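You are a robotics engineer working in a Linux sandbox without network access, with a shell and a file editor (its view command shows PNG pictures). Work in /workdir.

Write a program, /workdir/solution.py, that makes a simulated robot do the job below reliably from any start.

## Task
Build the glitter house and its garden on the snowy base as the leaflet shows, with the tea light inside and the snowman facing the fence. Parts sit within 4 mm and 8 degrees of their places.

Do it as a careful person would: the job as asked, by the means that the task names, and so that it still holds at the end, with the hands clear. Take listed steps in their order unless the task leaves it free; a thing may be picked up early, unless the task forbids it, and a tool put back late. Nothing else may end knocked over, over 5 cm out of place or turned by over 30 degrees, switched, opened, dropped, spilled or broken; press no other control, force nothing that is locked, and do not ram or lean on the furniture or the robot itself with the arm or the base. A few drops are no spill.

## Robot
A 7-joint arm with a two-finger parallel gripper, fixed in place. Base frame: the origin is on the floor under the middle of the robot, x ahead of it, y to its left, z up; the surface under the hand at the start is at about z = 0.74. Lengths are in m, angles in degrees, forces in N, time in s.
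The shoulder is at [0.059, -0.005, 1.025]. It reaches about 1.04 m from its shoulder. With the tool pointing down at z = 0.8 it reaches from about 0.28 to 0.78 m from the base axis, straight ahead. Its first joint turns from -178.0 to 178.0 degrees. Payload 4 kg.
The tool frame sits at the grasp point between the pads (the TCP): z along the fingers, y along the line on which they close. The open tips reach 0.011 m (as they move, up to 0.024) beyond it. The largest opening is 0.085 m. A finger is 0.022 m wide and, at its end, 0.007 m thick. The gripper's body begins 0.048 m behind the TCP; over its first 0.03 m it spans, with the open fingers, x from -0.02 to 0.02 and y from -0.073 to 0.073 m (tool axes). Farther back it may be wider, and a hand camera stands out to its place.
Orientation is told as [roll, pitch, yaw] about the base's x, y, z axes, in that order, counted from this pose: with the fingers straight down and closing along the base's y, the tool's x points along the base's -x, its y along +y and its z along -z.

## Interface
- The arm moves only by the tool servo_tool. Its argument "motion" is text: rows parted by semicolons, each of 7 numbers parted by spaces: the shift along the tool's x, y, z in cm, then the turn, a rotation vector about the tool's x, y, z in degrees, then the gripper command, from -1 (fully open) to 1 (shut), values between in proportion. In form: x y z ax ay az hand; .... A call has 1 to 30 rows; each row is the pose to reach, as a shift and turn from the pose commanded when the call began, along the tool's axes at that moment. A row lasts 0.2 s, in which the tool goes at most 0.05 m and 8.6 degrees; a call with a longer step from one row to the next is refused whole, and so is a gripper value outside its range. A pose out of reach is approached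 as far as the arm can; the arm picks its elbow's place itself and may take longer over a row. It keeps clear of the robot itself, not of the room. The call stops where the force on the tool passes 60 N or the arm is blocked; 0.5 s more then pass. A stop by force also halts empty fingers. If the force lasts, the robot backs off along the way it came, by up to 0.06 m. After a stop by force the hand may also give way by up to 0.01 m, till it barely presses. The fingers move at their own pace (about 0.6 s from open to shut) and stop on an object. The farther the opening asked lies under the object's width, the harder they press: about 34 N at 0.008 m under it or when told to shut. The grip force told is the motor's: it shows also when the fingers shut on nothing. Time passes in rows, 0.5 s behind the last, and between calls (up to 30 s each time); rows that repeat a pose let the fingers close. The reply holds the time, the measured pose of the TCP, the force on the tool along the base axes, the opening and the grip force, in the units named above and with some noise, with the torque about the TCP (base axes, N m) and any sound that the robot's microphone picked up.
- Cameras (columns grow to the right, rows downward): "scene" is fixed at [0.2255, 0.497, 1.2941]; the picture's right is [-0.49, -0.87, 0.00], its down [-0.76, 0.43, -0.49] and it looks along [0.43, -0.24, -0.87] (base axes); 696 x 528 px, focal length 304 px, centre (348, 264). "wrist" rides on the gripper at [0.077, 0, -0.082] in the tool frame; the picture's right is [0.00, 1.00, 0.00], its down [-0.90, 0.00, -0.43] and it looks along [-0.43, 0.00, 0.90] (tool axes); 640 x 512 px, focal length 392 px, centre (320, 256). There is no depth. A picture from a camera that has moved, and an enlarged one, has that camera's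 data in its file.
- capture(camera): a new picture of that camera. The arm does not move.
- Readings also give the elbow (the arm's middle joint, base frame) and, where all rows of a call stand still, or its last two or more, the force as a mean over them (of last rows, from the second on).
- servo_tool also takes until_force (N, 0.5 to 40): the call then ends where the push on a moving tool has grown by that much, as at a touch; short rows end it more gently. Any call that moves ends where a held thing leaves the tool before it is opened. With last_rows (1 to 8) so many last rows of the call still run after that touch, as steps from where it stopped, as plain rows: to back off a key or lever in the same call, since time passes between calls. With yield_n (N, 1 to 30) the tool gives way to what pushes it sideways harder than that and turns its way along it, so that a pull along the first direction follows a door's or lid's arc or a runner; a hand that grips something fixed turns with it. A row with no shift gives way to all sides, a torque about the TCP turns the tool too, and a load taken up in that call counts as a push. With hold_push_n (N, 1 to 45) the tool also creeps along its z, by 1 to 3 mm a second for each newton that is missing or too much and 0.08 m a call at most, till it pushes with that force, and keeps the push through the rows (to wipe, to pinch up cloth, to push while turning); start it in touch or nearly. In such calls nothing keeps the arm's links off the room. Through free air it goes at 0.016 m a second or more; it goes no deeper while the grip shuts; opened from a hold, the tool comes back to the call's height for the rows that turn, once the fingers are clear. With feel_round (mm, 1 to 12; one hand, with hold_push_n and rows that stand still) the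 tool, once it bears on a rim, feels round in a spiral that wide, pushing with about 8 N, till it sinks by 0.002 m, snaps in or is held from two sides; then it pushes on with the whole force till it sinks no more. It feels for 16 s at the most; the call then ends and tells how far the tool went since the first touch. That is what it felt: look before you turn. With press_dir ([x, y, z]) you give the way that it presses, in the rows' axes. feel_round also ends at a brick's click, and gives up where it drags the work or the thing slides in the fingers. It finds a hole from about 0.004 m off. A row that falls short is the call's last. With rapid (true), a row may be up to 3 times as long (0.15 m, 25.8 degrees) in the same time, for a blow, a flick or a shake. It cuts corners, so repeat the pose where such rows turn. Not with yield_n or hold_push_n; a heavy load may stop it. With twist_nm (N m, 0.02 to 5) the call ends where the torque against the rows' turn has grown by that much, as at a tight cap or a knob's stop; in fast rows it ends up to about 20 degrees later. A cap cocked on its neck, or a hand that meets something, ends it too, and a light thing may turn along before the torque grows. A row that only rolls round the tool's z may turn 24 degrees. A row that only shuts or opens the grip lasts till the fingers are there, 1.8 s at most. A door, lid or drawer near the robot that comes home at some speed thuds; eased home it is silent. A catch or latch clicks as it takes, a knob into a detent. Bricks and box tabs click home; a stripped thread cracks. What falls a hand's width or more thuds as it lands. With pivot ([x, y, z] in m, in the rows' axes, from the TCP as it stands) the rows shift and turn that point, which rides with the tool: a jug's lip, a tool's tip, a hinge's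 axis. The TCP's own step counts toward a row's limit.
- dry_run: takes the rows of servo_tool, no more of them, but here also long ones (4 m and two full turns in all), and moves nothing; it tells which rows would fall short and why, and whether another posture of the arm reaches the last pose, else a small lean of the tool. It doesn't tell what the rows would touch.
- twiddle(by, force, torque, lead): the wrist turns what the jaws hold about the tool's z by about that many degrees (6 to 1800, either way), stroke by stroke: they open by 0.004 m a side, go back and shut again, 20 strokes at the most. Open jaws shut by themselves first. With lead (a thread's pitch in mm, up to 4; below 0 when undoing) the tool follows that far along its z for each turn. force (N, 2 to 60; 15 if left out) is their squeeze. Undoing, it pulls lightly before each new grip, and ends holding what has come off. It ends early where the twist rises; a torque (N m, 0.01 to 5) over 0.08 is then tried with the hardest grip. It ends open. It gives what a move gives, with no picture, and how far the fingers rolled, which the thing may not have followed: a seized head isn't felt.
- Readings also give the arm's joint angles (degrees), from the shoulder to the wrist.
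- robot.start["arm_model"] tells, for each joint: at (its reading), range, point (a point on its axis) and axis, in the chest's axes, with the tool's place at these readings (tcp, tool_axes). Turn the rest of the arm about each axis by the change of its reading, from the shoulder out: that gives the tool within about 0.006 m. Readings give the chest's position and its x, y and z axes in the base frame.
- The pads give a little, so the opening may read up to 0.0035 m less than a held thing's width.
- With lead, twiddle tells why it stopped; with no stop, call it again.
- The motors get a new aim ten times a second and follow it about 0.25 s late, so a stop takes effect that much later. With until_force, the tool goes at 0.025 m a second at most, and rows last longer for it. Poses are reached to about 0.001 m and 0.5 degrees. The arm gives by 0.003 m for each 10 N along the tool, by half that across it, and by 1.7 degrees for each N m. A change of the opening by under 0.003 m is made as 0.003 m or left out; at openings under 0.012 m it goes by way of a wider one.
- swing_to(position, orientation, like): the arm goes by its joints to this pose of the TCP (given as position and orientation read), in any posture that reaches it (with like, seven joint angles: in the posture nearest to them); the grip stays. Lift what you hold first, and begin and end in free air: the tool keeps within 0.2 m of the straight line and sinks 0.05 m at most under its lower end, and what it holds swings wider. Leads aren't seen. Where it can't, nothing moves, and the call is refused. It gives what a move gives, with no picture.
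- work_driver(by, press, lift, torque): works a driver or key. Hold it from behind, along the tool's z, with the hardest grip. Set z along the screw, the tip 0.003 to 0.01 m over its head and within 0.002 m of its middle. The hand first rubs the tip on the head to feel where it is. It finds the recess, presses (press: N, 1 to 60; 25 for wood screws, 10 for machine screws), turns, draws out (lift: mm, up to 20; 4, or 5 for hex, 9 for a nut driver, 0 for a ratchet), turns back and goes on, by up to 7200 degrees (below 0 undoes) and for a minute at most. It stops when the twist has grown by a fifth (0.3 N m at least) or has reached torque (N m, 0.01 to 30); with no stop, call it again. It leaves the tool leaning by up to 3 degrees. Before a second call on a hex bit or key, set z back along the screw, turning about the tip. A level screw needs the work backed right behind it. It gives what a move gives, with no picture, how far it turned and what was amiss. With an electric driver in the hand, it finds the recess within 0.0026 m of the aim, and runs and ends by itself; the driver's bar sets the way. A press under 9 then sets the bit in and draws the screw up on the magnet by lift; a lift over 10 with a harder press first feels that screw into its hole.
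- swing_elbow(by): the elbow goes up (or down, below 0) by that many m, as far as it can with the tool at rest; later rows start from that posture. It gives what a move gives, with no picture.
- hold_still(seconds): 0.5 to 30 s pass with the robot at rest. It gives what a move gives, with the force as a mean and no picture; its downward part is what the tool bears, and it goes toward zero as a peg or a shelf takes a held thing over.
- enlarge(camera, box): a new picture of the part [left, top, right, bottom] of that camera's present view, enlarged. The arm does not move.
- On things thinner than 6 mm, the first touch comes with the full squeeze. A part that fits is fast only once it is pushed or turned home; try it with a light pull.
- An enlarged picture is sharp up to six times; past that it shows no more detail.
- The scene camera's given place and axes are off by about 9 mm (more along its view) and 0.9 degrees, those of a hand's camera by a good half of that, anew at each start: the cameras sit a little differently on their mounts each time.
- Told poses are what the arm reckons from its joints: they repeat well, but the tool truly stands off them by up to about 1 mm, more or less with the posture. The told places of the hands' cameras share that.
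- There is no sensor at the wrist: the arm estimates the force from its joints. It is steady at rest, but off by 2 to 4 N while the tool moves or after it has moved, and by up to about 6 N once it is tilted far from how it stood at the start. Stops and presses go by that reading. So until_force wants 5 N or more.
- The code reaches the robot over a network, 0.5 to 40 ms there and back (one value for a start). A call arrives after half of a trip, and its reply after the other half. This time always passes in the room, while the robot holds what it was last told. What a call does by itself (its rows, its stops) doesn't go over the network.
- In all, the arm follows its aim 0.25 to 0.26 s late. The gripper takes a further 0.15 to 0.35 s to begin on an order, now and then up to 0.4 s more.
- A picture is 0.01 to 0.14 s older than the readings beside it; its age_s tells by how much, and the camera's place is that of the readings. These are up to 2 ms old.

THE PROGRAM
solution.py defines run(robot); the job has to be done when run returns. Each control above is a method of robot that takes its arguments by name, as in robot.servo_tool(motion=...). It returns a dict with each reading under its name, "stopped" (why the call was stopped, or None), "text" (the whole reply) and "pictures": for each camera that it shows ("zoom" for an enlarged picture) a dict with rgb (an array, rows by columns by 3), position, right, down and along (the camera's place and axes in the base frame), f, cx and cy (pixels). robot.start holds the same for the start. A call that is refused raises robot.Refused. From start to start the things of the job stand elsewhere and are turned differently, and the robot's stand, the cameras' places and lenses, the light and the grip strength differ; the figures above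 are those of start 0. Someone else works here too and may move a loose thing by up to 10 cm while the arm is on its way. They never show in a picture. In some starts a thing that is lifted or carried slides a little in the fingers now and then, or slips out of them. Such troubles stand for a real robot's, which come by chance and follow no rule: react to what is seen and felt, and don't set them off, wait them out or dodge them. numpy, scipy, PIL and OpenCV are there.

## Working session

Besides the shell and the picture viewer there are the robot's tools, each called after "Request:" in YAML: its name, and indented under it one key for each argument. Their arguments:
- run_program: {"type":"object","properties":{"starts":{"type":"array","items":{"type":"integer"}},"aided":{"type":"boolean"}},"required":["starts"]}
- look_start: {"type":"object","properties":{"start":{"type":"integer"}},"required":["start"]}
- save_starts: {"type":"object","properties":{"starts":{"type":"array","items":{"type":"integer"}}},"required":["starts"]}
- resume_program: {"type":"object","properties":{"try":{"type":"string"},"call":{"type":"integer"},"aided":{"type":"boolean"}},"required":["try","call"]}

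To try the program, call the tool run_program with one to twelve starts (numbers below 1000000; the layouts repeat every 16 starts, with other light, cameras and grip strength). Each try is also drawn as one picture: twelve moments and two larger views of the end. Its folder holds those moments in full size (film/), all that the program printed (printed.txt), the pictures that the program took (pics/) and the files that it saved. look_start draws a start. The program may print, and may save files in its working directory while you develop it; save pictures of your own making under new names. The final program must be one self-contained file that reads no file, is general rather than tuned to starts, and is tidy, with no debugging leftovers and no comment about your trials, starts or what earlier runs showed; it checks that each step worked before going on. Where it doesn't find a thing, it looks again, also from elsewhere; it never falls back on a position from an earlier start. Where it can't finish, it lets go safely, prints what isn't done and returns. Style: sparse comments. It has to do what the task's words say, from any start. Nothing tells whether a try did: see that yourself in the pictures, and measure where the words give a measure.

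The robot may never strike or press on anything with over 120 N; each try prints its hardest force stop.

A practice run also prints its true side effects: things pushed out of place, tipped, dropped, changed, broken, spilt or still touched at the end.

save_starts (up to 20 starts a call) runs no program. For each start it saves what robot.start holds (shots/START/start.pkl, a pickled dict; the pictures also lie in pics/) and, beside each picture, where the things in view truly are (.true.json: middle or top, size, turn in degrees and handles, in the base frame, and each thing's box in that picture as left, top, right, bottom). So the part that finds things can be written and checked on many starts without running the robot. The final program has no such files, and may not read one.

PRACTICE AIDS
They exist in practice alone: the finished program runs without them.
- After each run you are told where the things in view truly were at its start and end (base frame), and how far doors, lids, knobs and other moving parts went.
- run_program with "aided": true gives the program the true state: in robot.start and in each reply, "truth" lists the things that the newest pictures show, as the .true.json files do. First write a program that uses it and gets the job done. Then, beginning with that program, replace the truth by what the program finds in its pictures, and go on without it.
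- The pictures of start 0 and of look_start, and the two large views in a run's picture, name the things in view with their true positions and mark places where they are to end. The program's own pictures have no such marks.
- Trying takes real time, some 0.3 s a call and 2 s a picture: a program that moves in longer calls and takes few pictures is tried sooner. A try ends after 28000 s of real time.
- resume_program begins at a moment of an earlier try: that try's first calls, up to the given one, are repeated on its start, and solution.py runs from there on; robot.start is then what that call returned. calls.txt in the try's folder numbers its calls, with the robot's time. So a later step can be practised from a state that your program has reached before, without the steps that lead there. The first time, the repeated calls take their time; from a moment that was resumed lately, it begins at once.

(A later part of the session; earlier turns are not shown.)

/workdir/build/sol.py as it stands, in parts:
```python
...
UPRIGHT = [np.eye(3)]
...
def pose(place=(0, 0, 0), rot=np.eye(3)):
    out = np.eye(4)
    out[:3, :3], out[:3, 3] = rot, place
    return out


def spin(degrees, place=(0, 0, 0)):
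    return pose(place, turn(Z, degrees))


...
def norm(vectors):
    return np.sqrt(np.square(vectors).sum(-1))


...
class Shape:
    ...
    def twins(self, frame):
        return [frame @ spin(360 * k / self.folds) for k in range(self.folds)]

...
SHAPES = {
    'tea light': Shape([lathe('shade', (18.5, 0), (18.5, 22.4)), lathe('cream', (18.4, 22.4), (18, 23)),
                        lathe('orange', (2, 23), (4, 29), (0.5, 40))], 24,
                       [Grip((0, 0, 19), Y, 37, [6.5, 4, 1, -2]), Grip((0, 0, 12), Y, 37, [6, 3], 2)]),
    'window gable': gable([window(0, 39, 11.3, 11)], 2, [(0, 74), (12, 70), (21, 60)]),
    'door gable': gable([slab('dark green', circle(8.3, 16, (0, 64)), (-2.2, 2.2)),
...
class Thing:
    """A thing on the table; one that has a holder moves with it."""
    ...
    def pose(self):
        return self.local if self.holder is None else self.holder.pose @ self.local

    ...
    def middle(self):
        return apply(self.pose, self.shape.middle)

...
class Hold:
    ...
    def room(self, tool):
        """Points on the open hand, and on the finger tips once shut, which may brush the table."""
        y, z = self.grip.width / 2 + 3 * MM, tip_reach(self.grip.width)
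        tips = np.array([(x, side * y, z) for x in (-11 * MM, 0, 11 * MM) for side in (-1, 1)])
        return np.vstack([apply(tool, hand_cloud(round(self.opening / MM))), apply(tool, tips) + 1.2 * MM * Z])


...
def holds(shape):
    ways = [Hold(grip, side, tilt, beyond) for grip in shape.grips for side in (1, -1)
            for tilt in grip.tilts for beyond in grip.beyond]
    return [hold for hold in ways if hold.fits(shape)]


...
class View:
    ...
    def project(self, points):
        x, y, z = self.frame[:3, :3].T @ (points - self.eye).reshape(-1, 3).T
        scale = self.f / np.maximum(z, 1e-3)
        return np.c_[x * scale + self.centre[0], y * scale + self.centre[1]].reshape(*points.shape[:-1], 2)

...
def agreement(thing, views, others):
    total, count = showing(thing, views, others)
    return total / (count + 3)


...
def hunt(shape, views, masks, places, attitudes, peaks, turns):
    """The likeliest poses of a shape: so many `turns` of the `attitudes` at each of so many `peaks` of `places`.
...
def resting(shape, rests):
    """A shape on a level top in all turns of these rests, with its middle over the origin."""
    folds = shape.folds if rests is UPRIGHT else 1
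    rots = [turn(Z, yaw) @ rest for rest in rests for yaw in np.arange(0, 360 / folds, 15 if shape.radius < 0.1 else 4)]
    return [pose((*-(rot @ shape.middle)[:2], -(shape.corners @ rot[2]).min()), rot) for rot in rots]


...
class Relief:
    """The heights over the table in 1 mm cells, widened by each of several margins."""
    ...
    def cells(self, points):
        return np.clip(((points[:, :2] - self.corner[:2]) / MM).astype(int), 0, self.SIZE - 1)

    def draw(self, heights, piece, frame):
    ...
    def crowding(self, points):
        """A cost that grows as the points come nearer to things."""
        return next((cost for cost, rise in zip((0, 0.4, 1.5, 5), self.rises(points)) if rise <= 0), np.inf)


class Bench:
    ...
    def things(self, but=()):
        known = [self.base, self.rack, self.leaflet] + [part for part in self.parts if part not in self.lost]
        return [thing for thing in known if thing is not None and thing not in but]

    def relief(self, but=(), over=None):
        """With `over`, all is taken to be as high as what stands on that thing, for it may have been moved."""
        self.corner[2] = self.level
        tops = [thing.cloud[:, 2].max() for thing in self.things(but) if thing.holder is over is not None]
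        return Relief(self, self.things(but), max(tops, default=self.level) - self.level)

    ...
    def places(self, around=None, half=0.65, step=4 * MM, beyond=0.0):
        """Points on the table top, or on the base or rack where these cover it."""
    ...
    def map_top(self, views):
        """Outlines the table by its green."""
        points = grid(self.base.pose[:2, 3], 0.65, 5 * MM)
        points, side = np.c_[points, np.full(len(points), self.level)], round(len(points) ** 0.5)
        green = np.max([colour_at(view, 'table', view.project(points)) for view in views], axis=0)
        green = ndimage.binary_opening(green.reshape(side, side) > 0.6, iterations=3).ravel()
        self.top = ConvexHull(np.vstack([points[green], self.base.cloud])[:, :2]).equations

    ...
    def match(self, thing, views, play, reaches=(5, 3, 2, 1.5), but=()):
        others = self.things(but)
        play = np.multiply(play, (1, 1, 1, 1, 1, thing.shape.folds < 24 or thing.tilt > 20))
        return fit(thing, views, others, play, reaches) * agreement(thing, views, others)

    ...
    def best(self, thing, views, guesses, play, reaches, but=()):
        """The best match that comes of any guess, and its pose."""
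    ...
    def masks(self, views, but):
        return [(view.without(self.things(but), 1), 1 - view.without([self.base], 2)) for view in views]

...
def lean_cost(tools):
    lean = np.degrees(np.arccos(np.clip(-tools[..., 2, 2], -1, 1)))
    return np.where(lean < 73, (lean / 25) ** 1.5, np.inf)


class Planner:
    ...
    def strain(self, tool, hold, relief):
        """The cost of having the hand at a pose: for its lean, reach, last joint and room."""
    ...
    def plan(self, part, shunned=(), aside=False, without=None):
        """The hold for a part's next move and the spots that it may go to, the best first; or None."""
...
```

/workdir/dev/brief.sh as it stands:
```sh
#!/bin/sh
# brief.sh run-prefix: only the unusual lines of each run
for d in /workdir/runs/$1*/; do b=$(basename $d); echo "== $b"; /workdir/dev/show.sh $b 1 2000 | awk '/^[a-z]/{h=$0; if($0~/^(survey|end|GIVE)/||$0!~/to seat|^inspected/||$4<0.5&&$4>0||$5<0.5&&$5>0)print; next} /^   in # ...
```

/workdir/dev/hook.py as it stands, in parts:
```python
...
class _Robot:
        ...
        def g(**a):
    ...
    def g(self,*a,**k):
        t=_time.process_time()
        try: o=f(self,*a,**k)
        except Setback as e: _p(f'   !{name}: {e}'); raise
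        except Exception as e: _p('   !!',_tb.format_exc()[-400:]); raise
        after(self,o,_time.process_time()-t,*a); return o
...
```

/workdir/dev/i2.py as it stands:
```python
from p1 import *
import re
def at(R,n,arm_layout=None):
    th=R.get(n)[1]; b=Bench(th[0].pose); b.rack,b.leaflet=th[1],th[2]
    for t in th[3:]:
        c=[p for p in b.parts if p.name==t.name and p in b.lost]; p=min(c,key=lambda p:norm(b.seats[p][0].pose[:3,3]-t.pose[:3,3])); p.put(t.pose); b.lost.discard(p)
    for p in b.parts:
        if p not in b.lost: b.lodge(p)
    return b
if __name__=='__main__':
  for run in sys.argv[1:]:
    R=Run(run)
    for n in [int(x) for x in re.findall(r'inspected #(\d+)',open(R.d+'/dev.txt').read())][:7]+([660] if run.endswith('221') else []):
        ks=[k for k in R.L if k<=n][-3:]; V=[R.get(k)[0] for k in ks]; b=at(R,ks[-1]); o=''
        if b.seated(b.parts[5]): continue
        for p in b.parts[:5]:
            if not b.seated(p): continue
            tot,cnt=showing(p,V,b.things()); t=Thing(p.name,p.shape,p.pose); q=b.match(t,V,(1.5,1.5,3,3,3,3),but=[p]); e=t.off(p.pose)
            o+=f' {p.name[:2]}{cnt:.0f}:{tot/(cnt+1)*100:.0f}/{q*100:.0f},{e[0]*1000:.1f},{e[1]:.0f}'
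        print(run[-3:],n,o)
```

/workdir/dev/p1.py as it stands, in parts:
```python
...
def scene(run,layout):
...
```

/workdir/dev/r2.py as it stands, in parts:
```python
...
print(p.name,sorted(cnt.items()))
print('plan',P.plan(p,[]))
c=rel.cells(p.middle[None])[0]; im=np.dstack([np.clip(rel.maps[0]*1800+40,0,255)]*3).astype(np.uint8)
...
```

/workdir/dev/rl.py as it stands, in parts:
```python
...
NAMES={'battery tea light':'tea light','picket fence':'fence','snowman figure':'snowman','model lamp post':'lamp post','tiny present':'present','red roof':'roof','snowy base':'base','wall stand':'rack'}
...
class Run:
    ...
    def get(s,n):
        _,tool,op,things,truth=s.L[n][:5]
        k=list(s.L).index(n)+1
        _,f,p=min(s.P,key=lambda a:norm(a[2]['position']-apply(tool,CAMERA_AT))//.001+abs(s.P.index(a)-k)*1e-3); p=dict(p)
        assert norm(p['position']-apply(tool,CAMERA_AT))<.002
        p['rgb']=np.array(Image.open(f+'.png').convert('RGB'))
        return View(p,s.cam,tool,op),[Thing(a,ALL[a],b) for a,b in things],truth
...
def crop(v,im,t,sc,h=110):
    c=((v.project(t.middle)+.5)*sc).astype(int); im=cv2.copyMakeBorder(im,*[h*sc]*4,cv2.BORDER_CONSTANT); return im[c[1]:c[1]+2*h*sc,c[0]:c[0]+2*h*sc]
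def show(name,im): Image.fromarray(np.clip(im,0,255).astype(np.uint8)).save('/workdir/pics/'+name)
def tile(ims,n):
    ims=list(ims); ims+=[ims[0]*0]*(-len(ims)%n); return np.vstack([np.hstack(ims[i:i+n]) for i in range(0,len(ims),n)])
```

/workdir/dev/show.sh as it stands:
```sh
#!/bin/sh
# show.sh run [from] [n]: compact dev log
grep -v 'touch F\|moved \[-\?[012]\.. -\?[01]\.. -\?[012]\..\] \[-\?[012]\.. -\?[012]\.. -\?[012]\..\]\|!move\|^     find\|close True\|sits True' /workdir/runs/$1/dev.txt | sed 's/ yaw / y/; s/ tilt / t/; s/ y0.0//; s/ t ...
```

```bash
cd /workdir; dev/brief.sh 028 12 | cut -c1-130 | grep -v 'wiggle\|q 0.4. to seat'; cd dev; cat > r4.py <<'EOF'
from i2 import *
R=Run(sys.argv[1]); n=max(k for k in R.L if k<=int(sys.argv[3])); arm,b0=scene(sys.argv[1],int(sys.argv[2])); b=at(R,n); b.top,b.clutter,b.corner=b0.top,b0.clutter,b0.corner
p=[p for p in b.parts if p.name==sys.argv[4]][0]; P=Planner(arm,b); rel=b.relief([p]); cnt=Counter(); print(p.pose[:3,3]*1000,p.tilt)
for f in p.shape.twins(p.pose)[:12]:
  for h in holds(p.shape):
    t=f@h.tool
    why='axis' if abs(t[2,1])>=.75 else 'lean' if lean_cost(t)==np.inf else 'arm' if P.strain(t,h,Relief.__new__(Relief) if 0 else type('R',(),{'crowding':lambda s,x:0})())==np.inf else 'room' if rel.crowding(h.room(t))==np.inf else 'ok'
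    cnt[round(h.grip.width*1000),why]+=1
print(p.name,sorted(cnt.items())); print('plan',P.plan(p))
c=rel.cells(p.middle[None])[0]; im=np.dstack([np.clip(rel.maps[0]*1200+40,0,255)]*3).astype(np.uint8)
for u in rel.cells(p.cloud): im[u[0],u[1]]=(255,60,60)
k=min(list(R.L)[:9],key=lambda k:norm(R.get(k)[0].project(p.middle)-(320,200)))
show('a.png',np.hstack([cv2.resize(im[c[0]-300:c[0]+200,c[1]-250:c[1]+250][::-1,::-1],(512,512)),draw(R.get(k)[0],b.things(),1,[p,b.leaflet])]))
EOF
python3 r4.py 028_start253 13 370 'lamp post'
```

```text
== 028_start246
survey #19 18s mount [0.9 0.9 -2.3] lost [] leaflet True [0.2 0.3 0.9] y0.3
roof #136 q        #145 STOP stopped in row 12: the held thing left the tool; the commanded pose is F [2.6 1.2 0.4]
roof #136 q     search #165 q 0.92 at [189 28 34] [-0.3 -0.3 0.9] y-0.3
gold tree #2       #233 STOP stopped in row 15: the held thing left the tool; the commanded pose is F [1.9 -0.1 2.1]
gold tree #2    search #253 q 0.90 at [261 -78 37] [-0.5 0.3 0.9]
green tree #    load #301 s 0.77/0.77 moved [0.0 0.0 -6.3] [-0.0 0.0 0.0] err [0.4 -0.4 -0.4] t2.0/2
end #447 sim 782s real 693ss
== 028_start247
survey #19 19s mount [-1.4 -3.3 11.2] lost [] leaflet True [-0.3 -0.5 -0.4] y-0.3
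end #363 sim 602s real 579ss
== 028_start248
survey #19 19s mount [-3.0 2.9 7.7] lost [] leaflet True [0.6 -0.0 -0.1] y0.5
end #362 sim 608s real 588ss
== 028_start249
survey #19 18s mount [0.6 -3.1 2.0] lost [] leaflet True [-0.7 0.4 0.5] y-0.1
window gable    feel_round #64
window gable    in #66 lean 30 off 4.5 0.8
blue tree #1    base? #185 [-0.7 0.0 0.5] y-0.2
end #378 sim 660s real 620ss
== 028_start250
survey #19 18s mount [-2.9 -1.7 2.1] lost [] leaflet True [0.4 0.5 -0.8] y-0.1
present #242    in #261 off 2.8 0.5
end #373 sim 621s real 604ss
== 028_start251
survey #19 18s mount [7.0 0.4 2.7] lost [] leaflet True [-0.0 -0.9 0.5] y-0.0
blue tree #1    base? #175 [-0.4 -1.4 0.5] y-0.1
snowman #258    load #268 s 0.72/0.72 moved [0.3 1.7 1.5] [3.6 -0.1 0.2] err [0.1 0.4 1.0] y-1.3 t3.6/4
end #363 sim 614s real 583ss
== 028_start252
survey #19 19s mount [2.8 -2.6 -5.9] lost [] leaflet True [1.1 -0.5 0.1] y-0.0
present #241    load #251 s 0.92/0.92 moved [0.1 0.6 -3.4] [0.2 0.0 -0.1] err [-0.0 -0.8 -0.8] y0.3 t0.3/1
present #241    in #261 lean 10 off 2.8 0.3
end #372 sim 622s real 604ss
== 028_start253
survey #46 24s mount [-3.7 -0.1 -2.4] lost ['lamp post'] leaflet True [0.4 0.2 -0.6] y0.5
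low wall #94    in #112 lean 10 off 3.8 0.7
blue tree #1    base? #207 [0.6 -0.3 -0.6] y0.2
snowman #283    search #338 q 0.33 at [-186 44 12] [-454.6 246.6 -23.6] t101.4/0
snowman #283    confirm fails lamp post #341 0.00
snowman #283    search #372 q 0.47 at [-187 -98 12] [-557.6 148.4 -23.7] t103.4/0
snowman #283    !approach: no room
end #382 sim 763s real 706ss
[241.9 514.9 755.5] 86.88741576897002
lamp post [((6, 'arm'), 24), ((6, 'axis'), 336), ((6, 'lean'), 168), ((6, 'room'), 144), ((16, 'arm'), 226), ((16, 'axis'), 1740), ((16, 'lean'), 960), ((16, 'ok'), 10), ((16, 'room'), 544), ((18, 'arm'), 84), ((18, 'axis'), 528), ((18, 'lean'), 264), ((18, 'room'), 180)]
plan (<sol.Hold object at 0x7fc43228bc40>, [<sol.Spot object at 0x7fc42f5389d0>, <sol.Spot object at 0x7fc42eca37d0>, <sol.Spot object at 0x7fc42ecc6650>, <sol.Spot object at 0x7fc42ecc67d0>, <sol.Spot object at 0x7fc42ecc5b50>, <sol.Spot object at 0x7fc42ecc5a50>, <sol.Spot object at 0x7fc42ecc68d0>, <sol.Spot object at 0x7fc42ecc6950>, <sol.Spot object at 0x7fc42ecc59d0>, <sol.Spot object at 0x7fc42ecc69d0>, <sol.Spot object at 0x7fc42ecc5950>, <sol.Spot object at 0x7fc42ecc6a50>, <sol.Spot object at 0x7fc42ecc6ad0>, <sol.Spot object at 0x7fc42ecc58d0>, <sol.Spot object at 0x7fc42ecc6bd0>, <sol.Spot object at 0x7fc42ecc6b50>, <sol.Spot object at 0x7fc42ecc56d0>, <sol.Spot object at 0x7fc42ecc6cd0>, <sol.Spot object at 0x7fc42ecc7650>, <sol.Spot object at 0x7fc42ecc77d0>, <sol.Spot object at 0x7fc42ecc5650>, <sol.Spot object at 0x7fc42ecc6dd0>, <sol.Spot object at 0x7fc42ecc6e50>, <sol.Spot object at 0x7fc42ecc55d0>, <sol.Spot object at 0x7fc42ecc7850>, <sol.Spot object at 0x7fc42ecc64d0>, <sol.Spot object at 0x7fc42ecc7750>, <sol.Spot object at 0x7fc42ecc6850>, <sol.Spot object at 0x7fc42ecc5ed0>, <sol.Spot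 object at 0x7fc42ecc7550>, <sol.Spot object at 0x7fc42ecc5550>, <sol.Spot object at 0x7fc42ecc79d0>, <sol.Spot object at 0x7fc42ecc75d0>, <sol.Spot object at 0x7fc42ecc7a50>, <sol.Spot object at 0x7fc42ecc6ed0>, <sol.Spot object at 0x7fc42ecc7b50>, <sol.Spot object at 0x7fc42ecc7cd0>, <sol.Spot object at 0x7fc42ecc7bd0>, <sol.Spot object at 0x7fc42ecc74d0>, <sol.Spot object at 0x7fc42ecc70d0>, <sol.Spot object at 0x7fc42ecc7450>, <sol.Spot object at 0x7fc42ecc7d50>, <sol.Spot object at 0x7fc42ecc7ad0>, <sol.Spot object at 0x7fc42ecc7dd0>, <sol.Spot object at 0x7fc42ecc73d0>, <sol.Spot object at 0x7fc42ecc7c50>, <sol.Spot object at 0x7fc42ecc7ed0>, <sol.Spot object at 0x7fc42ecc7350>, <sol.Spot object at 0x7fc42ecc7f50>, <sol.Spot object at 0x7fc42ecc6d50>, <sol.Spot object at 0x7fc42ecc7250>, <sol.Spot object at 0x7fc42ecc7e50>, <sol.Spot object at 0x7fc42ecc7150>, <sol.Spot object at 0x7fc42ecc78d0>, <sol.Spot object at 0x7fc42ecc7050>, <sol.Spot object at 0x7fc42ecc71d0>, <sol.Spot object at 0x7fc42ecc6fd0>, <sol.Spot object at 0x7fc42ecc76d0>, <sol.Spot object at 0x7fc42f8d69d0>, <sol.Spot object at 0x7fc42f8d6450>, <sol.Spot object at 0x7fc42f8d64d0>, <sol.Spot object at 0x7fc42f8d6650>, <sol.Spot object at 0x7fc42f8d65d0>, <sol.Spot object at 0x7fc42f8d6750>, <sol.Spot object at 0x7fc42f8d66d0>, <sol.Spot object at 0x7fc42f8d6bd0>, <sol.Spot object at 0x7fc42ecc6f50>, <sol.Spot object at 0x7fc42f8d67d0>, <sol.Spot object at 0x7fc42f8d6950>, <sol.Spot object at 0x7fc42f8d68d0>, <sol.Spot object at 0x7fc42f8d6a50>, <sol.Spot object at 0x7fc42f8d7450>, <sol.Spot object at 0x7fc42f8d6b50>, <sol.Spot object at 0x7fc42f8d6ad0>, <sol.Spot object at 0x7fc42f8d6cd0>, <sol.Spot object at 0x7fc42f8d6d50>, <sol.Spot object at 0x7fc42f8d75d0>, <sol.Spot object at 0x7fc42f8d6e50>,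 <sol.Spot object at 0x7fc42f8d6f50>, <sol.Spot object at 0x7fc42f8d6dd0>, <sol.Spot object at 0x7fc42f8d6ed0>, <sol.Spot object at 0x7fc42f8d7050>, <sol.Spot object at 0x7fc42f8d7150>, <sol.Spot object at 0x7fc42f8d70d0>, <sol.Spot object at 0x7fc42f8d7250>, <sol.Spot object at 0x7fc42f8d71d0>, <sol.Spot object at 0x7fc42f8d7350>, <sol.Spot object at 0x7fc42f8d72d0>, <sol.Spot object at 0x7fc42f8d6c50>, <sol.Spot object at 0x7fc42f8d73d0>, <sol.Spot object at 0x7fc42f8d6fd0>, <sol.Spot object at 0x7fc42f8d7550>, <sol.Spot object at 0x7fc42f8d74d0>, <sol.Spot object at 0x7fc42f8d7650>, <sol.Spot object at 0x7fc42f8d78d0>, <sol.Spot object at 0x7fc42f8d77d0>, <sol.Spot object at 0x7fc42f8d76d0>, <sol.Spot object at 0x7fc42eca3b50>, <sol.Spot object at 0x7fc42f8d7dd0>, <sol.Spot object at 0x7fc42f8d7950>, <sol.Spot object at 0x7fc42f8d7750>, <sol.Spot object at 0x7fc42f8d7a50>, <sol.Spot object at 0x7fc42f8d79d0>, <sol.Spot object at 0x7fc42f8d7b50>, <sol.Spot object at 0x7fc42f8d7ad0>, <sol.Spot object at 0x7fc42f8d7c50>, <sol.Spot object at 0x7fc42f8d7d50>, <sol.Spot object at 0x7fc42f8d7cd0>, <sol.Spot object at 0x7fc42f8d7e50>, <sol.Spot object at 0x7fc42f8d7ed0>, <sol.Spot object at 0x7fc42f8d63d0>, <sol.Spot object at 0x7fc42f8d51d0>, <sol.Spot object at 0x7fc42f8d62d0>, <sol.Spot object at 0x7fc42f8d6350>, <sol.Spot object at 0x7fc42f8d7bd0>, <sol.Spot object at 0x7fc42f8d61d0>, <sol.Spot object at 0x7fc42f8d6250>, <sol.Spot object at 0x7fc42f8d60d0>, <sol.Spot object at 0x7fc42f8d6150>, <sol.Spot object at 0x7fc42f8d5fd0>, <sol.Spot object at 0x7fc42f8d6050>, <sol.Spot object at 0x7fc42f8d7850>, <sol.Spot object at 0x7fc42f8d5f50>, <sol.Spot object at 0x7fc42f8d5dd0>, <sol.Spot object at 0x7fc42f8d5e50>, <sol.Spot object at 0x7fc42f8d5cd0>, <sol.Spot object at 0x7fc42f8d5d50>,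 <sol.Spot object at 0x7fc42f8d5bd0>, <sol.Spot object at 0x7fc42f8d5c50>, <sol.Spot object at 0x7fc42f8d5ad0>, <sol.Spot object at 0x7fc42f8d59d0>, <sol.Spot object at 0x7fc42f8d5a50>, <sol.Spot object at 0x7fc42f8d58d0>, <sol.Spot object at 0x7fc42f8d5950>, <sol.Spot object at 0x7fc42f8d57d0>, <sol.Spot object at 0x7fc42f8d5850>, <sol.Spot object at 0x7fc42f8d56d0>, <sol.Spot object at 0x7fc42f8d5750>, <sol.Spot object at 0x7fc42f8d5b50>, <sol.Spot object at 0x7fc42f8d5650>, <sol.Spot object at 0x7fc42f8d55d0>, <sol.Spot object at 0x7fc42f8d5550>, <sol.Spot object at 0x7fc42f8d54d0>, <sol.Spot object at 0x7fc42f8d5450>, <sol.Spot object at 0x7fc42f8d53d0>, <sol.Spot object at 0x7fc42ecc72d0>, <sol.Spot object at 0x7fc42f8d52d0>, <sol.Spot object at 0x7fc42f8d5250>, <sol.Spot object at 0x7fc44b36d9d0>, <sol.Spot object at 0x7fc44b36dd50>, <sol.Spot object at 0x7fc44b36db50>, <sol.Spot object at 0x7fc44b36d650>, <sol.Spot object at 0x7fc44b36dad0>, <sol.Spot object at 0x7fc44b36d6d0>, <sol.Spot object at 0x7fc44b36d150>, <sol.Spot object at 0x7fc42f564050>, <sol.Spot object at 0x7fc42f5640d0>, <sol.Spot object at 0x7fc42f564150>, <sol.Spot object at 0x7fc42f5641d0>, <sol.Spot object at 0x7fc42f564250>, <sol.Spot object at 0x7fc42f5642d0>, <sol.Spot object at 0x7fc42f564350>, <sol.Spot object at 0x7fc44b36cbd0>, <sol.Spot object at 0x7fc42f5643d0>, <sol.Spot object at 0x7fc42f564450>, <sol.Spot object at 0x7fc42f5644d0>, <sol.Spot object at 0x7fc42f564550>, <sol.Spot object at 0x7fc42f5645d0>, <sol.Spot object at 0x7fc42f564650>, <sol.Spot object at 0x7fc42f5646d0>, <sol.Spot object at 0x7fc42f564750>, <sol.Spot object at 0x7fc42f5647d0>, <sol.Spot object at 0x7fc42f564850>, <sol.Spot object at 0x7fc42f5648d0>, <sol.Spot object at 0x7fc42f564950>, <sol.Spot object at 0x7fc42f5649d0>,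 <sol.Spot object at 0x7fc42f564a50>, <sol.Spot object at 0x7fc42f564ad0>, <sol.Spot object at 0x7fc42f564bd0>, <sol.Spot object at 0x7fc42f564c50>, <sol.Spot object at 0x7fc42f564cd0>, <sol.Spot object at 0x7fc42f564d50>, <sol.Spot object at 0x7fc42f564dd0>, <sol.Spot object at 0x7fc42f564e50>, <sol.Spot object at 0x7fc42f564ed0>, <sol.Spot object at 0x7fc42f564f50>, <sol.Spot object at 0x7fc42f564b50>, <sol.Spot object at 0x7fc42f564fd0>, <sol.Spot object at 0x7fc42f565050>, <sol.Spot object at 0x7fc42f5650d0>, <sol.Spot object at 0x7fc42f565150>, <sol.Spot object at 0x7fc42f5651d0>, <sol.Spot object at 0x7fc42f565250>, <sol.Spot object at 0x7fc42f8d5ed0>, <sol.Spot object at 0x7fc42f565350>, <sol.Spot object at 0x7fc42f5653d0>, <sol.Spot object at 0x7fc42f565450>, <sol.Spot object at 0x7fc42f5654d0>, <sol.Spot object at 0x7fc42f565550>, <sol.Spot object at 0x7fc42f5655d0>, <sol.Spot object at 0x7fc42f565650>, <sol.Spot object at 0x7fc42f5656d0>, <sol.Spot object at 0x7fc42f5657d0>, <sol.Spot object at 0x7fc42f565850>, <sol.Spot object at 0x7fc42f5658d0>, <sol.Spot object at 0x7fc42f565950>, <sol.Spot object at 0x7fc42f5659d0>, <sol.Spot object at 0x7fc42f565a50>, <sol.Spot object at 0x7fc42f565ad0>, <sol.Spot object at 0x7fc42f565b50>, <sol.Spot object at 0x7fc42f565750>, <sol.Spot object at 0x7fc42f565bd0>, <sol.Spot object at 0x7fc42f565c50>, <sol.Spot object at 0x7fc42f565cd0>, <sol.Spot object at 0x7fc42f565d50>, <sol.Spot object at 0x7fc42f565dd0>, <sol.Spot object at 0x7fc42f565e50>, <sol.Spot object at 0x7fc42f5652d0>, <sol.Spot object at 0x7fc42f565f50>, <sol.Spot object at 0x7fc42f565fd0>, <sol.Spot object at 0x7fc42f566050>, <sol.Spot object at 0x7fc42f5660d0>, <sol.Spot object at 0x7fc42f566150>, <sol.Spot object at 0x7fc42f5661d0>, <sol.Spot object at 0x7fc42f566250>,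 <sol.Spot object at 0x7fc42f5662d0>, <sol.Spot object at 0x7fc42f5663d0>, <sol.Spot object at 0x7fc42f566450>, <sol.Spot object at 0x7fc42f5664d0>, <sol.Spot object at 0x7fc42f566550>, <sol.Spot object at 0x7fc42f5665d0>, <sol.Spot object at 0x7fc42f566650>, <sol.Spot object at 0x7fc42f5666d0>, <sol.Spot object at 0x7fc42f566750>, <sol.Spot object at 0x7fc42f566350>, <sol.Spot object at 0x7fc42f5667d0>, <sol.Spot object at 0x7fc42f566850>, <sol.Spot object at 0x7fc42f5668d0>, <sol.Spot object at 0x7fc42f566950>, <sol.Spot object at 0x7fc42f5669d0>, <sol.Spot object at 0x7fc42f566a50>, <sol.Spot object at 0x7fc42f8d5350>, <sol.Spot object at 0x7fc42f566b50>, <sol.Spot object at 0x7fc42f566bd0>, <sol.Spot object at 0x7fc42f566c50>, <sol.Spot object at 0x7fc42f566cd0>, <sol.Spot object at 0x7fc42f566d50>, <sol.Spot object at 0x7fc42f566dd0>, <sol.Spot object at 0x7fc42f566e50>, <sol.Spot object at 0x7fc42f566ed0>, <sol.Spot object at 0x7fc42f566fd0>, <sol.Spot object at 0x7fc42f567050>, <sol.Spot object at 0x7fc42f5670d0>, <sol.Spot object at 0x7fc42f567150>, <sol.Spot object at 0x7fc42f5671d0>, <sol.Spot object at 0x7fc42f567250>, <sol.Spot object at 0x7fc42f5672d0>, <sol.Spot object at 0x7fc42f567350>, <sol.Spot object at 0x7fc42f566f50>, <sol.Spot object at 0x7fc42f5673d0>, <sol.Spot object at 0x7fc42f567450>, <sol.Spot object at 0x7fc42f5674d0>, <sol.Spot object at 0x7fc42f567550>, <sol.Spot object at 0x7fc42f5675d0>, <sol.Spot object at 0x7fc42f567650>, <sol.Spot object at 0x7fc42f5676d0>, <sol.Spot object at 0x7fc42f567750>, <sol.Spot object at 0x7fc42f5677d0>, <sol.Spot object at 0x7fc42f567850>, <sol.Spot object at 0x7fc42f5678d0>, <sol.Spot object at 0x7fc42f567950>, <sol.Spot object at 0x7fc42f5679d0>, <sol.Spot object at 0x7fc42f567a50>, <sol.Spot object at 0x7fc42f567ad0>,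 <sol.Spot object at 0x7fc42f567bd0>, <sol.Spot object at 0x7fc42f567c50>, <sol.Spot object at 0x7fc42f567cd0>, <sol.Spot object at 0x7fc42f567d50>, <sol.Spot object at 0x7fc42f567dd0>, <sol.Spot object at 0x7fc42f567e50>, <sol.Spot object at 0x7fc42f567ed0>, <sol.Spot object at 0x7fc42f567f50>, <sol.Spot object at 0x7fc42f567b50>, <sol.Spot object at 0x7fc42f538050>, <sol.Spot object at 0x7fc42f5380d0>, <sol.Spot object at 0x7fc42f538150>, <sol.Spot object at 0x7fc42f5381d0>, <sol.Spot object at 0x7fc42f538250>, <sol.Spot object at 0x7fc42f5382d0>, <sol.Spot object at 0x7fc42f565ed0>, <sol.Spot object at 0x7fc42f5383d0>, <sol.Spot object at 0x7fc42f538450>, <sol.Spot object at 0x7fc42f5384d0>, <sol.Spot object at 0x7fc42f538550>, <sol.Spot object at 0x7fc42f5385d0>, <sol.Spot object at 0x7fc42f538650>, <sol.Spot object at 0x7fc42f5386d0>, <sol.Spot object at 0x7fc42f538750>, <sol.Spot object at 0x7fc42f538850>, <sol.Spot object at 0x7fc42f5388d0>, <sol.Spot object at 0x7fc42f538950>, <sol.Spot object at 0x7fc42f538a50>, <sol.Spot object at 0x7fc42f538ad0>, <sol.Spot object at 0x7fc42f538b50>, <sol.Spot object at 0x7fc42f538bd0>, <sol.Spot object at 0x7fc42f5387d0>, <sol.Spot object at 0x7fc42f538c50>, <sol.Spot object at 0x7fc42f538cd0>, <sol.Spot object at 0x7fc42f538d50>, <sol.Spot object at 0x7fc42f538dd0>, <sol.Spot object at 0x7fc42f538e50>, <sol.Spot object at 0x7fc42f538ed0>, <sol.Spot object at 0x7fc42f538f50>, <sol.Spot object at 0x7fc42f538fd0>, <sol.Spot object at 0x7fc42f539050>, <sol.Spot object at 0x7fc42f5390d0>, <sol.Spot object at 0x7fc42f539150>, <sol.Spot object at 0x7fc42f5391d0>, <sol.Spot object at 0x7fc42f539250>, <sol.Spot object at 0x7fc42f5392d0>, <sol.Spot object at 0x7fc42f539350>, <sol.Spot object at 0x7fc42f539450>, <sol.Spot object at 0x7fc42f5394d0>,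 <sol.Spot object at 0x7fc42f539550>, <sol.Spot object at 0x7fc42f5395d0>, <sol.Spot object at 0x7fc42f539650>, <sol.Spot object at 0x7fc42f5396d0>, <sol.Spot object at 0x7fc42f539750>, <sol.Spot object at 0x7fc42f5397d0>, <sol.Spot object at 0x7fc42f5393d0>, <sol.Spot object at 0x7fc42f539850>, <sol.Spot object at 0x7fc42f5398d0>, <sol.Spot object at 0x7fc42f539950>, <sol.Spot object at 0x7fc42f5399d0>, <sol.Spot object at 0x7fc42f539a50>, <sol.Spot object at 0x7fc42f539ad0>, <sol.Spot object at 0x7fc42f538350>, <sol.Spot object at 0x7fc42f539bd0>, <sol.Spot object at 0x7fc42f539c50>, <sol.Spot object at 0x7fc42f539cd0>, <sol.Spot object at 0x7fc42f539d50>, <sol.Spot object at 0x7fc42f539dd0>, <sol.Spot object at 0x7fc42f539e50>, <sol.Spot object at 0x7fc42f539ed0>, <sol.Spot object at 0x7fc42f539f50>, <sol.Spot object at 0x7fc42f53a050>, <sol.Spot object at 0x7fc42f53a0d0>, <sol.Spot object at 0x7fc42f53a150>, <sol.Spot object at 0x7fc42f53a1d0>, <sol.Spot object at 0x7fc42f53a250>, <sol.Spot object at 0x7fc42f53a2d0>, <sol.Spot object at 0x7fc42f53a350>, <sol.Spot object at 0x7fc42f53a3d0>, <sol.Spot object at 0x7fc42f539fd0>, <sol.Spot object at 0x7fc42f53a450>, <sol.Spot object at 0x7fc42f53a4d0>, <sol.Spot object at 0x7fc42f53a550>, <sol.Spot object at 0x7fc42f53a5d0>, <sol.Spot object at 0x7fc42f53a650>, <sol.Spot object at 0x7fc42f53a6d0>, <sol.Spot object at 0x7fc42f53a750>, <sol.Spot object at 0x7fc42f53a7d0>, <sol.Spot object at 0x7fc42f53a850>, <sol.Spot object at 0x7fc42f53a8d0>, <sol.Spot object at 0x7fc42f53a950>, <sol.Spot object at 0x7fc42f53a9d0>, <sol.Spot object at 0x7fc42f53aa50>, <sol.Spot object at 0x7fc42f53aad0>, <sol.Spot object at 0x7fc42f53ab50>, <sol.Spot object at 0x7fc42f53ac50>, <sol.Spot object at 0x7fc42f53acd0>, <sol.Spot object at 0x7fc42f53ad50>,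 <sol.Spot object at 0x7fc42f53add0>, <sol.Spot object at 0x7fc42f53ae50>, <sol.Spot object at 0x7fc42f53aed0>, <sol.Spot object at 0x7fc42f53af50>, <sol.Spot object at 0x7fc42f53afd0>, <sol.Spot object at 0x7fc42f53abd0>, <sol.Spot object at 0x7fc42f53b050>, <sol.Spot object at 0x7fc42f53b0d0>, <sol.Spot object at 0x7fc42f53b150>, <sol.Spot object at 0x7fc42f53b1d0>, <sol.Spot object at 0x7fc42f53b250>, <sol.Spot object at 0x7fc42f53b2d0>, <sol.Spot object at 0x7fc42f539b50>, <sol.Spot object at 0x7fc42f53b3d0>, <sol.Spot object at 0x7fc42f53b450>, <sol.Spot object at 0x7fc42f53b4d0>, <sol.Spot object at 0x7fc42f53b550>, <sol.Spot object at 0x7fc42f53b5d0>, <sol.Spot object at 0x7fc42f53b650>, <sol.Spot object at 0x7fc42f53b6d0>, <sol.Spot object at 0x7fc42f53b750>, <sol.Spot object at 0x7fc42f53b850>, <sol.Spot object at 0x7fc42f53b8d0>, <sol.Spot object at 0x7fc42f53b950>, <sol.Spot object at 0x7fc42f53b9d0>, <sol.Spot object at 0x7fc42f53ba50>, <sol.Spot object at 0x7fc42f53bad0>, <sol.Spot object at 0x7fc42f53bb50>, <sol.Spot object at 0x7fc42f53bbd0>, <sol.Spot object at 0x7fc42f53b7d0>, <sol.Spot object at 0x7fc42f53bc50>, <sol.Spot object at 0x7fc42f53bcd0>, <sol.Spot object at 0x7fc42f53bd50>, <sol.Spot object at 0x7fc42f53bdd0>, <sol.Spot object at 0x7fc42f53be50>, <sol.Spot object at 0x7fc42f53bed0>, <sol.Spot object at 0x7fc42f53b350>, <sol.Spot object at 0x7fc42f514050>, <sol.Spot object at 0x7fc42f5140d0>, <sol.Spot object at 0x7fc42f514150>, <sol.Spot object at 0x7fc42f5141d0>, <sol.Spot object at 0x7fc42f514250>, <sol.Spot object at 0x7fc42f5142d0>, <sol.Spot object at 0x7fc42f514350>, <sol.Spot object at 0x7fc42f5143d0>, <sol.Spot object at 0x7fc42f5144d0>, <sol.Spot object at 0x7fc42f514550>, <sol.Spot object at 0x7fc42f5145d0>, <sol.Spot object at 0x7fc42f514650>,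 <sol.Spot object at 0x7fc42f5146d0>, <sol.Spot object at 0x7fc42f514750>, <sol.Spot object at 0x7fc42f5147d0>, <sol.Spot object at 0x7fc42f514850>, <sol.Spot object at 0x7fc42f514450>, <sol.Spot object at 0x7fc42f5148d0>, <sol.Spot object at 0x7fc42f514950>, <sol.Spot object at 0x7fc42f5149d0>, <sol.Spot object at 0x7fc42f514a50>, <sol.Spot object at 0x7fc42f514ad0>, <sol.Spot object at 0x7fc42f514b50>, <sol.Spot object at 0x7fc42f566ad0>, <sol.Spot object at 0x7fc42f514c50>, <sol.Spot object at 0x7fc42f514cd0>, <sol.Spot object at 0x7fc42f514d50>, <sol.Spot object at 0x7fc42f514dd0>, <sol.Spot object at 0x7fc42f514e50>, <sol.Spot object at 0x7fc42f514ed0>, <sol.Spot object at 0x7fc42f514f50>, <sol.Spot object at 0x7fc42f514fd0>, <sol.Spot object at 0x7fc42f5150d0>, <sol.Spot object at 0x7fc42f515150>, <sol.Spot object at 0x7fc42f5151d0>, <sol.Spot object at 0x7fc42f515250>, <sol.Spot object at 0x7fc42f5152d0>, <sol.Spot object at 0x7fc42f515350>, <sol.Spot object at 0x7fc42f5153d0>, <sol.Spot object at 0x7fc42f515450>, <sol.Spot object at 0x7fc42f515050>, <sol.Spot object at 0x7fc42f5154d0>, <sol.Spot object at 0x7fc42f515550>, <sol.Spot object at 0x7fc42f5155d0>, <sol.Spot object at 0x7fc42f515650>, <sol.Spot object at 0x7fc42f5156d0>, <sol.Spot object at 0x7fc42f515750>, <sol.Spot object at 0x7fc42f53bf50>, <sol.Spot object at 0x7fc42f515850>, <sol.Spot object at 0x7fc42f5158d0>, <sol.Spot object at 0x7fc42f515950>, <sol.Spot object at 0x7fc42f5159d0>, <sol.Spot object at 0x7fc42f515a50>, <sol.Spot object at 0x7fc42f515ad0>, <sol.Spot object at 0x7fc42f515b50>, <sol.Spot object at 0x7fc42f515bd0>, <sol.Spot object at 0x7fc42f515cd0>, <sol.Spot object at 0x7fc42f515d50>, <sol.Spot object at 0x7fc42f515dd0>, <sol.Spot object at 0x7fc42f515e50>, <sol.Spot object at 0x7fc42f515ed0>,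 <sol.Spot object at 0x7fc42f515f50>, <sol.Spot object at 0x7fc42f515fd0>, <sol.Spot object at 0x7fc42f516050>, <sol.Spot object at 0x7fc42f515c50>, <sol.Spot object at 0x7fc42f5160d0>, <sol.Spot object at 0x7fc42f516150>, <sol.Spot object at 0x7fc42f5161d0>, <sol.Spot object at 0x7fc42f516250>, <sol.Spot object at 0x7fc42f5162d0>, <sol.Spot object at 0x7fc42f516350>, <sol.Spot object at 0x7fc42f5163d0>, <sol.Spot object at 0x7fc42f516450>, <sol.Spot object at 0x7fc42f5164d0>, <sol.Spot object at 0x7fc42f516550>, <sol.Spot object at 0x7fc42f5165d0>, <sol.Spot object at 0x7fc42f516650>, <sol.Spot object at 0x7fc42f5166d0>, <sol.Spot object at 0x7fc42f516750>, <sol.Spot object at 0x7fc42f5167d0>, <sol.Spot object at 0x7fc42f5168d0>, <sol.Spot object at 0x7fc42f516950>, <sol.Spot object at 0x7fc42f5169d0>, <sol.Spot object at 0x7fc42f516a50>, <sol.Spot object at 0x7fc42f516ad0>, <sol.Spot object at 0x7fc42f516b50>, <sol.Spot object at 0x7fc42f516bd0>, <sol.Spot object at 0x7fc42f516c50>, <sol.Spot object at 0x7fc42f516850>, <sol.Spot object at 0x7fc42f516cd0>, <sol.Spot object at 0x7fc42f516d50>, <sol.Spot object at 0x7fc42f516dd0>, <sol.Spot object at 0x7fc42f516e50>, <sol.Spot object at 0x7fc42f516ed0>, <sol.Spot object at 0x7fc42f516f50>, <sol.Spot object at 0x7fc42f5157d0>, <sol.Spot object at 0x7fc42f517050>, <sol.Spot object at 0x7fc42f5170d0>, <sol.Spot object at 0x7fc42f517150>, <sol.Spot object at 0x7fc42f5171d0>, <sol.Spot object at 0x7fc42f517250>, <sol.Spot object at 0x7fc42f5172d0>, <sol.Spot object at 0x7fc42f517350>, <sol.Spot object at 0x7fc42f5173d0>, <sol.Spot object at 0x7fc42f5174d0>, <sol.Spot object at 0x7fc42f517550>, <sol.Spot object at 0x7fc42f5175d0>, <sol.Spot object at 0x7fc42f517650>, <sol.Spot object at 0x7fc42f5176d0>, <sol.Spot object at 0x7fc42f517750>,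 <sol.Spot object at 0x7fc42f5177d0>, <sol.Spot object at 0x7fc42f517850>, <sol.Spot object at 0x7fc42f517450>, <sol.Spot object at 0x7fc42f5178d0>, <sol.Spot object at 0x7fc42f517950>, <sol.Spot object at 0x7fc42f5179d0>, <sol.Spot object at 0x7fc42f517a50>, <sol.Spot object at 0x7fc42f517ad0>, <sol.Spot object at 0x7fc42f517b50>, <sol.Spot object at 0x7fc42f514bd0>, <sol.Spot object at 0x7fc42f517c50>, <sol.Spot object at 0x7fc42f517cd0>, <sol.Spot object at 0x7fc42f517d50>, <sol.Spot object at 0x7fc42f517dd0>, <sol.Spot object at 0x7fc42f517e50>, <sol.Spot object at 0x7fc42f517ed0>, <sol.Spot object at 0x7fc42f517f50>, <sol.Spot object at 0x7fc42f500050>, <sol.Spot object at 0x7fc42f500150>, <sol.Spot object at 0x7fc42f5001d0>, <sol.Spot object at 0x7fc42f500250>, <sol.Spot object at 0x7fc42f5002d0>, <sol.Spot object at 0x7fc42f500350>, <sol.Spot object at 0x7fc42f5003d0>, <sol.Spot object at 0x7fc42f500450>, <sol.Spot object at 0x7fc42f5004d0>, <sol.Spot object at 0x7fc42f5000d0>, <sol.Spot object at 0x7fc42f500550>, <sol.Spot object at 0x7fc42f5005d0>, <sol.Spot object at 0x7fc42f500650>, <sol.Spot object at 0x7fc42f5006d0>, <sol.Spot object at 0x7fc42f500750>, <sol.Spot object at 0x7fc42f5007d0>, <sol.Spot object at 0x7fc42f517bd0>, <sol.Spot object at 0x7fc42f5008d0>, <sol.Spot object at 0x7fc42f500950>, <sol.Spot object at 0x7fc42f5009d0>, <sol.Spot object at 0x7fc42f500a50>, <sol.Spot object at 0x7fc42f500ad0>, <sol.Spot object at 0x7fc42f500b50>, <sol.Spot object at 0x7fc42f500bd0>, <sol.Spot object at 0x7fc42f500c50>, <sol.Spot object at 0x7fc42f500d50>, <sol.Spot object at 0x7fc42f500dd0>, <sol.Spot object at 0x7fc42f500e50>, <sol.Spot object at 0x7fc42f500ed0>, <sol.Spot object at 0x7fc42f500f50>, <sol.Spot object at 0x7fc42f500fd0>, <sol.Spot object at 0x7fc42f501050>,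 <sol.Spot object at 0x7fc42f5010d0>, <sol.Spot object at 0x7fc42f500cd0>, <sol.Spot object at 0x7fc42f501150>, <sol.Spot object at 0x7fc42f5011d0>, <sol.Spot object at 0x7fc42f501250>, <sol.Spot object at 0x7fc42f5012d0>, <sol.Spot object at 0x7fc42f501350>, <sol.Spot object at 0x7fc42f5013d0>])
```

View /workdir/pics/a.png

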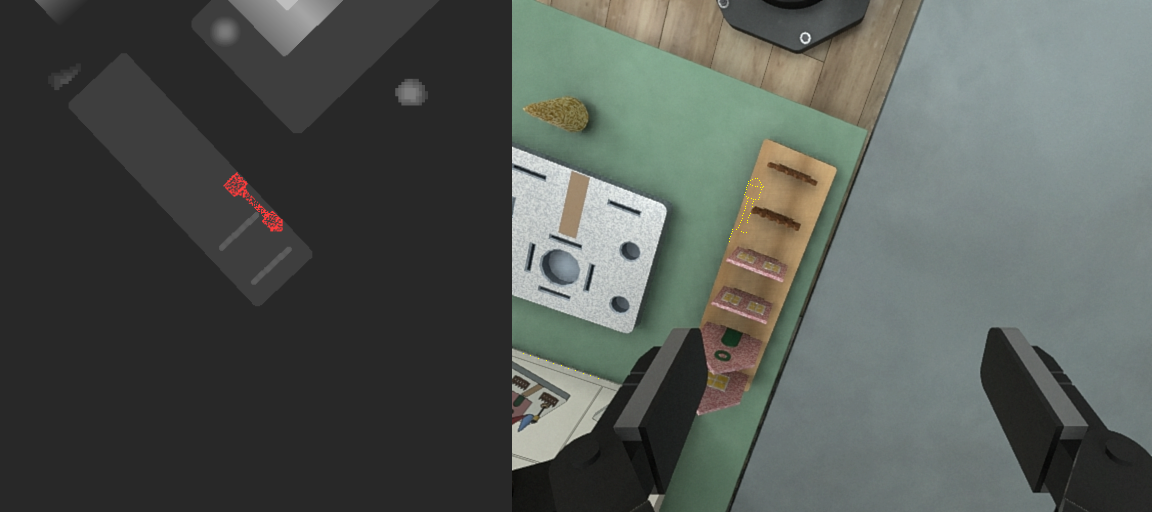

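```bash
cd /workdir
cd dev; sed -i "s/print('plan',P.plan(p))/print('plan',bool(P.plan(p)))/" r4.py; sed -i "s/print('plan',P.plan(p,\[\]))/print('plan',bool(P.plan(p)))/" r1.py r2.py; cat > m1.py <<'EOF'
# m1.py run name nviews: why is a standing part missed in the survey?
from i2 import *
R=Run(sys.argv[1]); name=sys.argv[2]; ks=list(R.L)[:int(sys.argv[3])]; V=[R.get(k)[0] for k in ks]
u=[u for k in R.L for u in R.L[k][4] if NAMES.get(u['name'],u['name'])==name][0]; sh=SHAPES[name]
b=at(R,[k for k in R.L if len(R.L[k][3])>=16][0]); b.map_top(V[:6]); p=[p for p in b.parts if p.name==name][0]
f=spin(u['yaw'],(*u['centre'][:2],b.level)); print('inside top',(b.top[:,:2]@f[:2,3]+b.top[:,2]).max())
t=Thing(name,sh,f); ims=[]
for k,v in zip(ks,V):
    px=v.project(t.middle)
    if (abs(px-v.centre)<v.centre).all():
        t1=Thing(name,sh,f); print(k,px,'d %.2f'%norm(v.eye-t.middle),'q %.2f a %.2f'%(b.match(t1,[v],(5,5,0,0,0,10),but=[p]),agreement(t1,[v],b.things([p]))))
        ims.append(cv2.resize(crop(v,np.clip(v.rgb*1.2,0,255).astype(np.uint8),t,1,45),(270,270),interpolation=cv2.INTER_CUBIC))
for n in (9,len(V)):
    G=hunt(sh,V[:n],b.masks(V[:n],[p,b.base,b.rack]),b.places(),resting(sh,UPRIGHT),8,1)
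    print(n,[(round(norm(g[:2,3]-f[:2,3])*1000),round(b.best(p,V[:n],[g],(5,5,0,0,0,10),(8,6,4,3,2,2))[0],2)) for g in G], 'true start %.2f'%b.best(p,V[:n],[f],(5,5,0,0,0,10),(8,6,4,3,2,2))[0])
show('a.png',tile(ims,5))
EOF
python3 m1.py 028_start253 'lamp post' 21
```

```text
inside top -0.19053281473840578
8 [223.1 453.1] d 0.52 q 0.60 a 0.66
10 [480.2 400.3] d 0.50 q 0.00 a 0.60
19 [ 74.6 475.8] d 0.51 q 0.00 a 0.00
40 [ 52.7 277.3] d 0.48 q 0.64 a 0.70
42 [387.4 227.5] d 0.41 q 0.70 a 0.77
9 [(506, np.float64(0.09)), (506, np.float64(0.09)), (521, np.float64(0.05)), (340, np.float64(0.11))] true start 0.60
21 [(510, np.float64(0.06)), (526, np.float64(0.03)), (615, np.float64(0.02)), (566, np.float64(0.03))] true start 0.68
```

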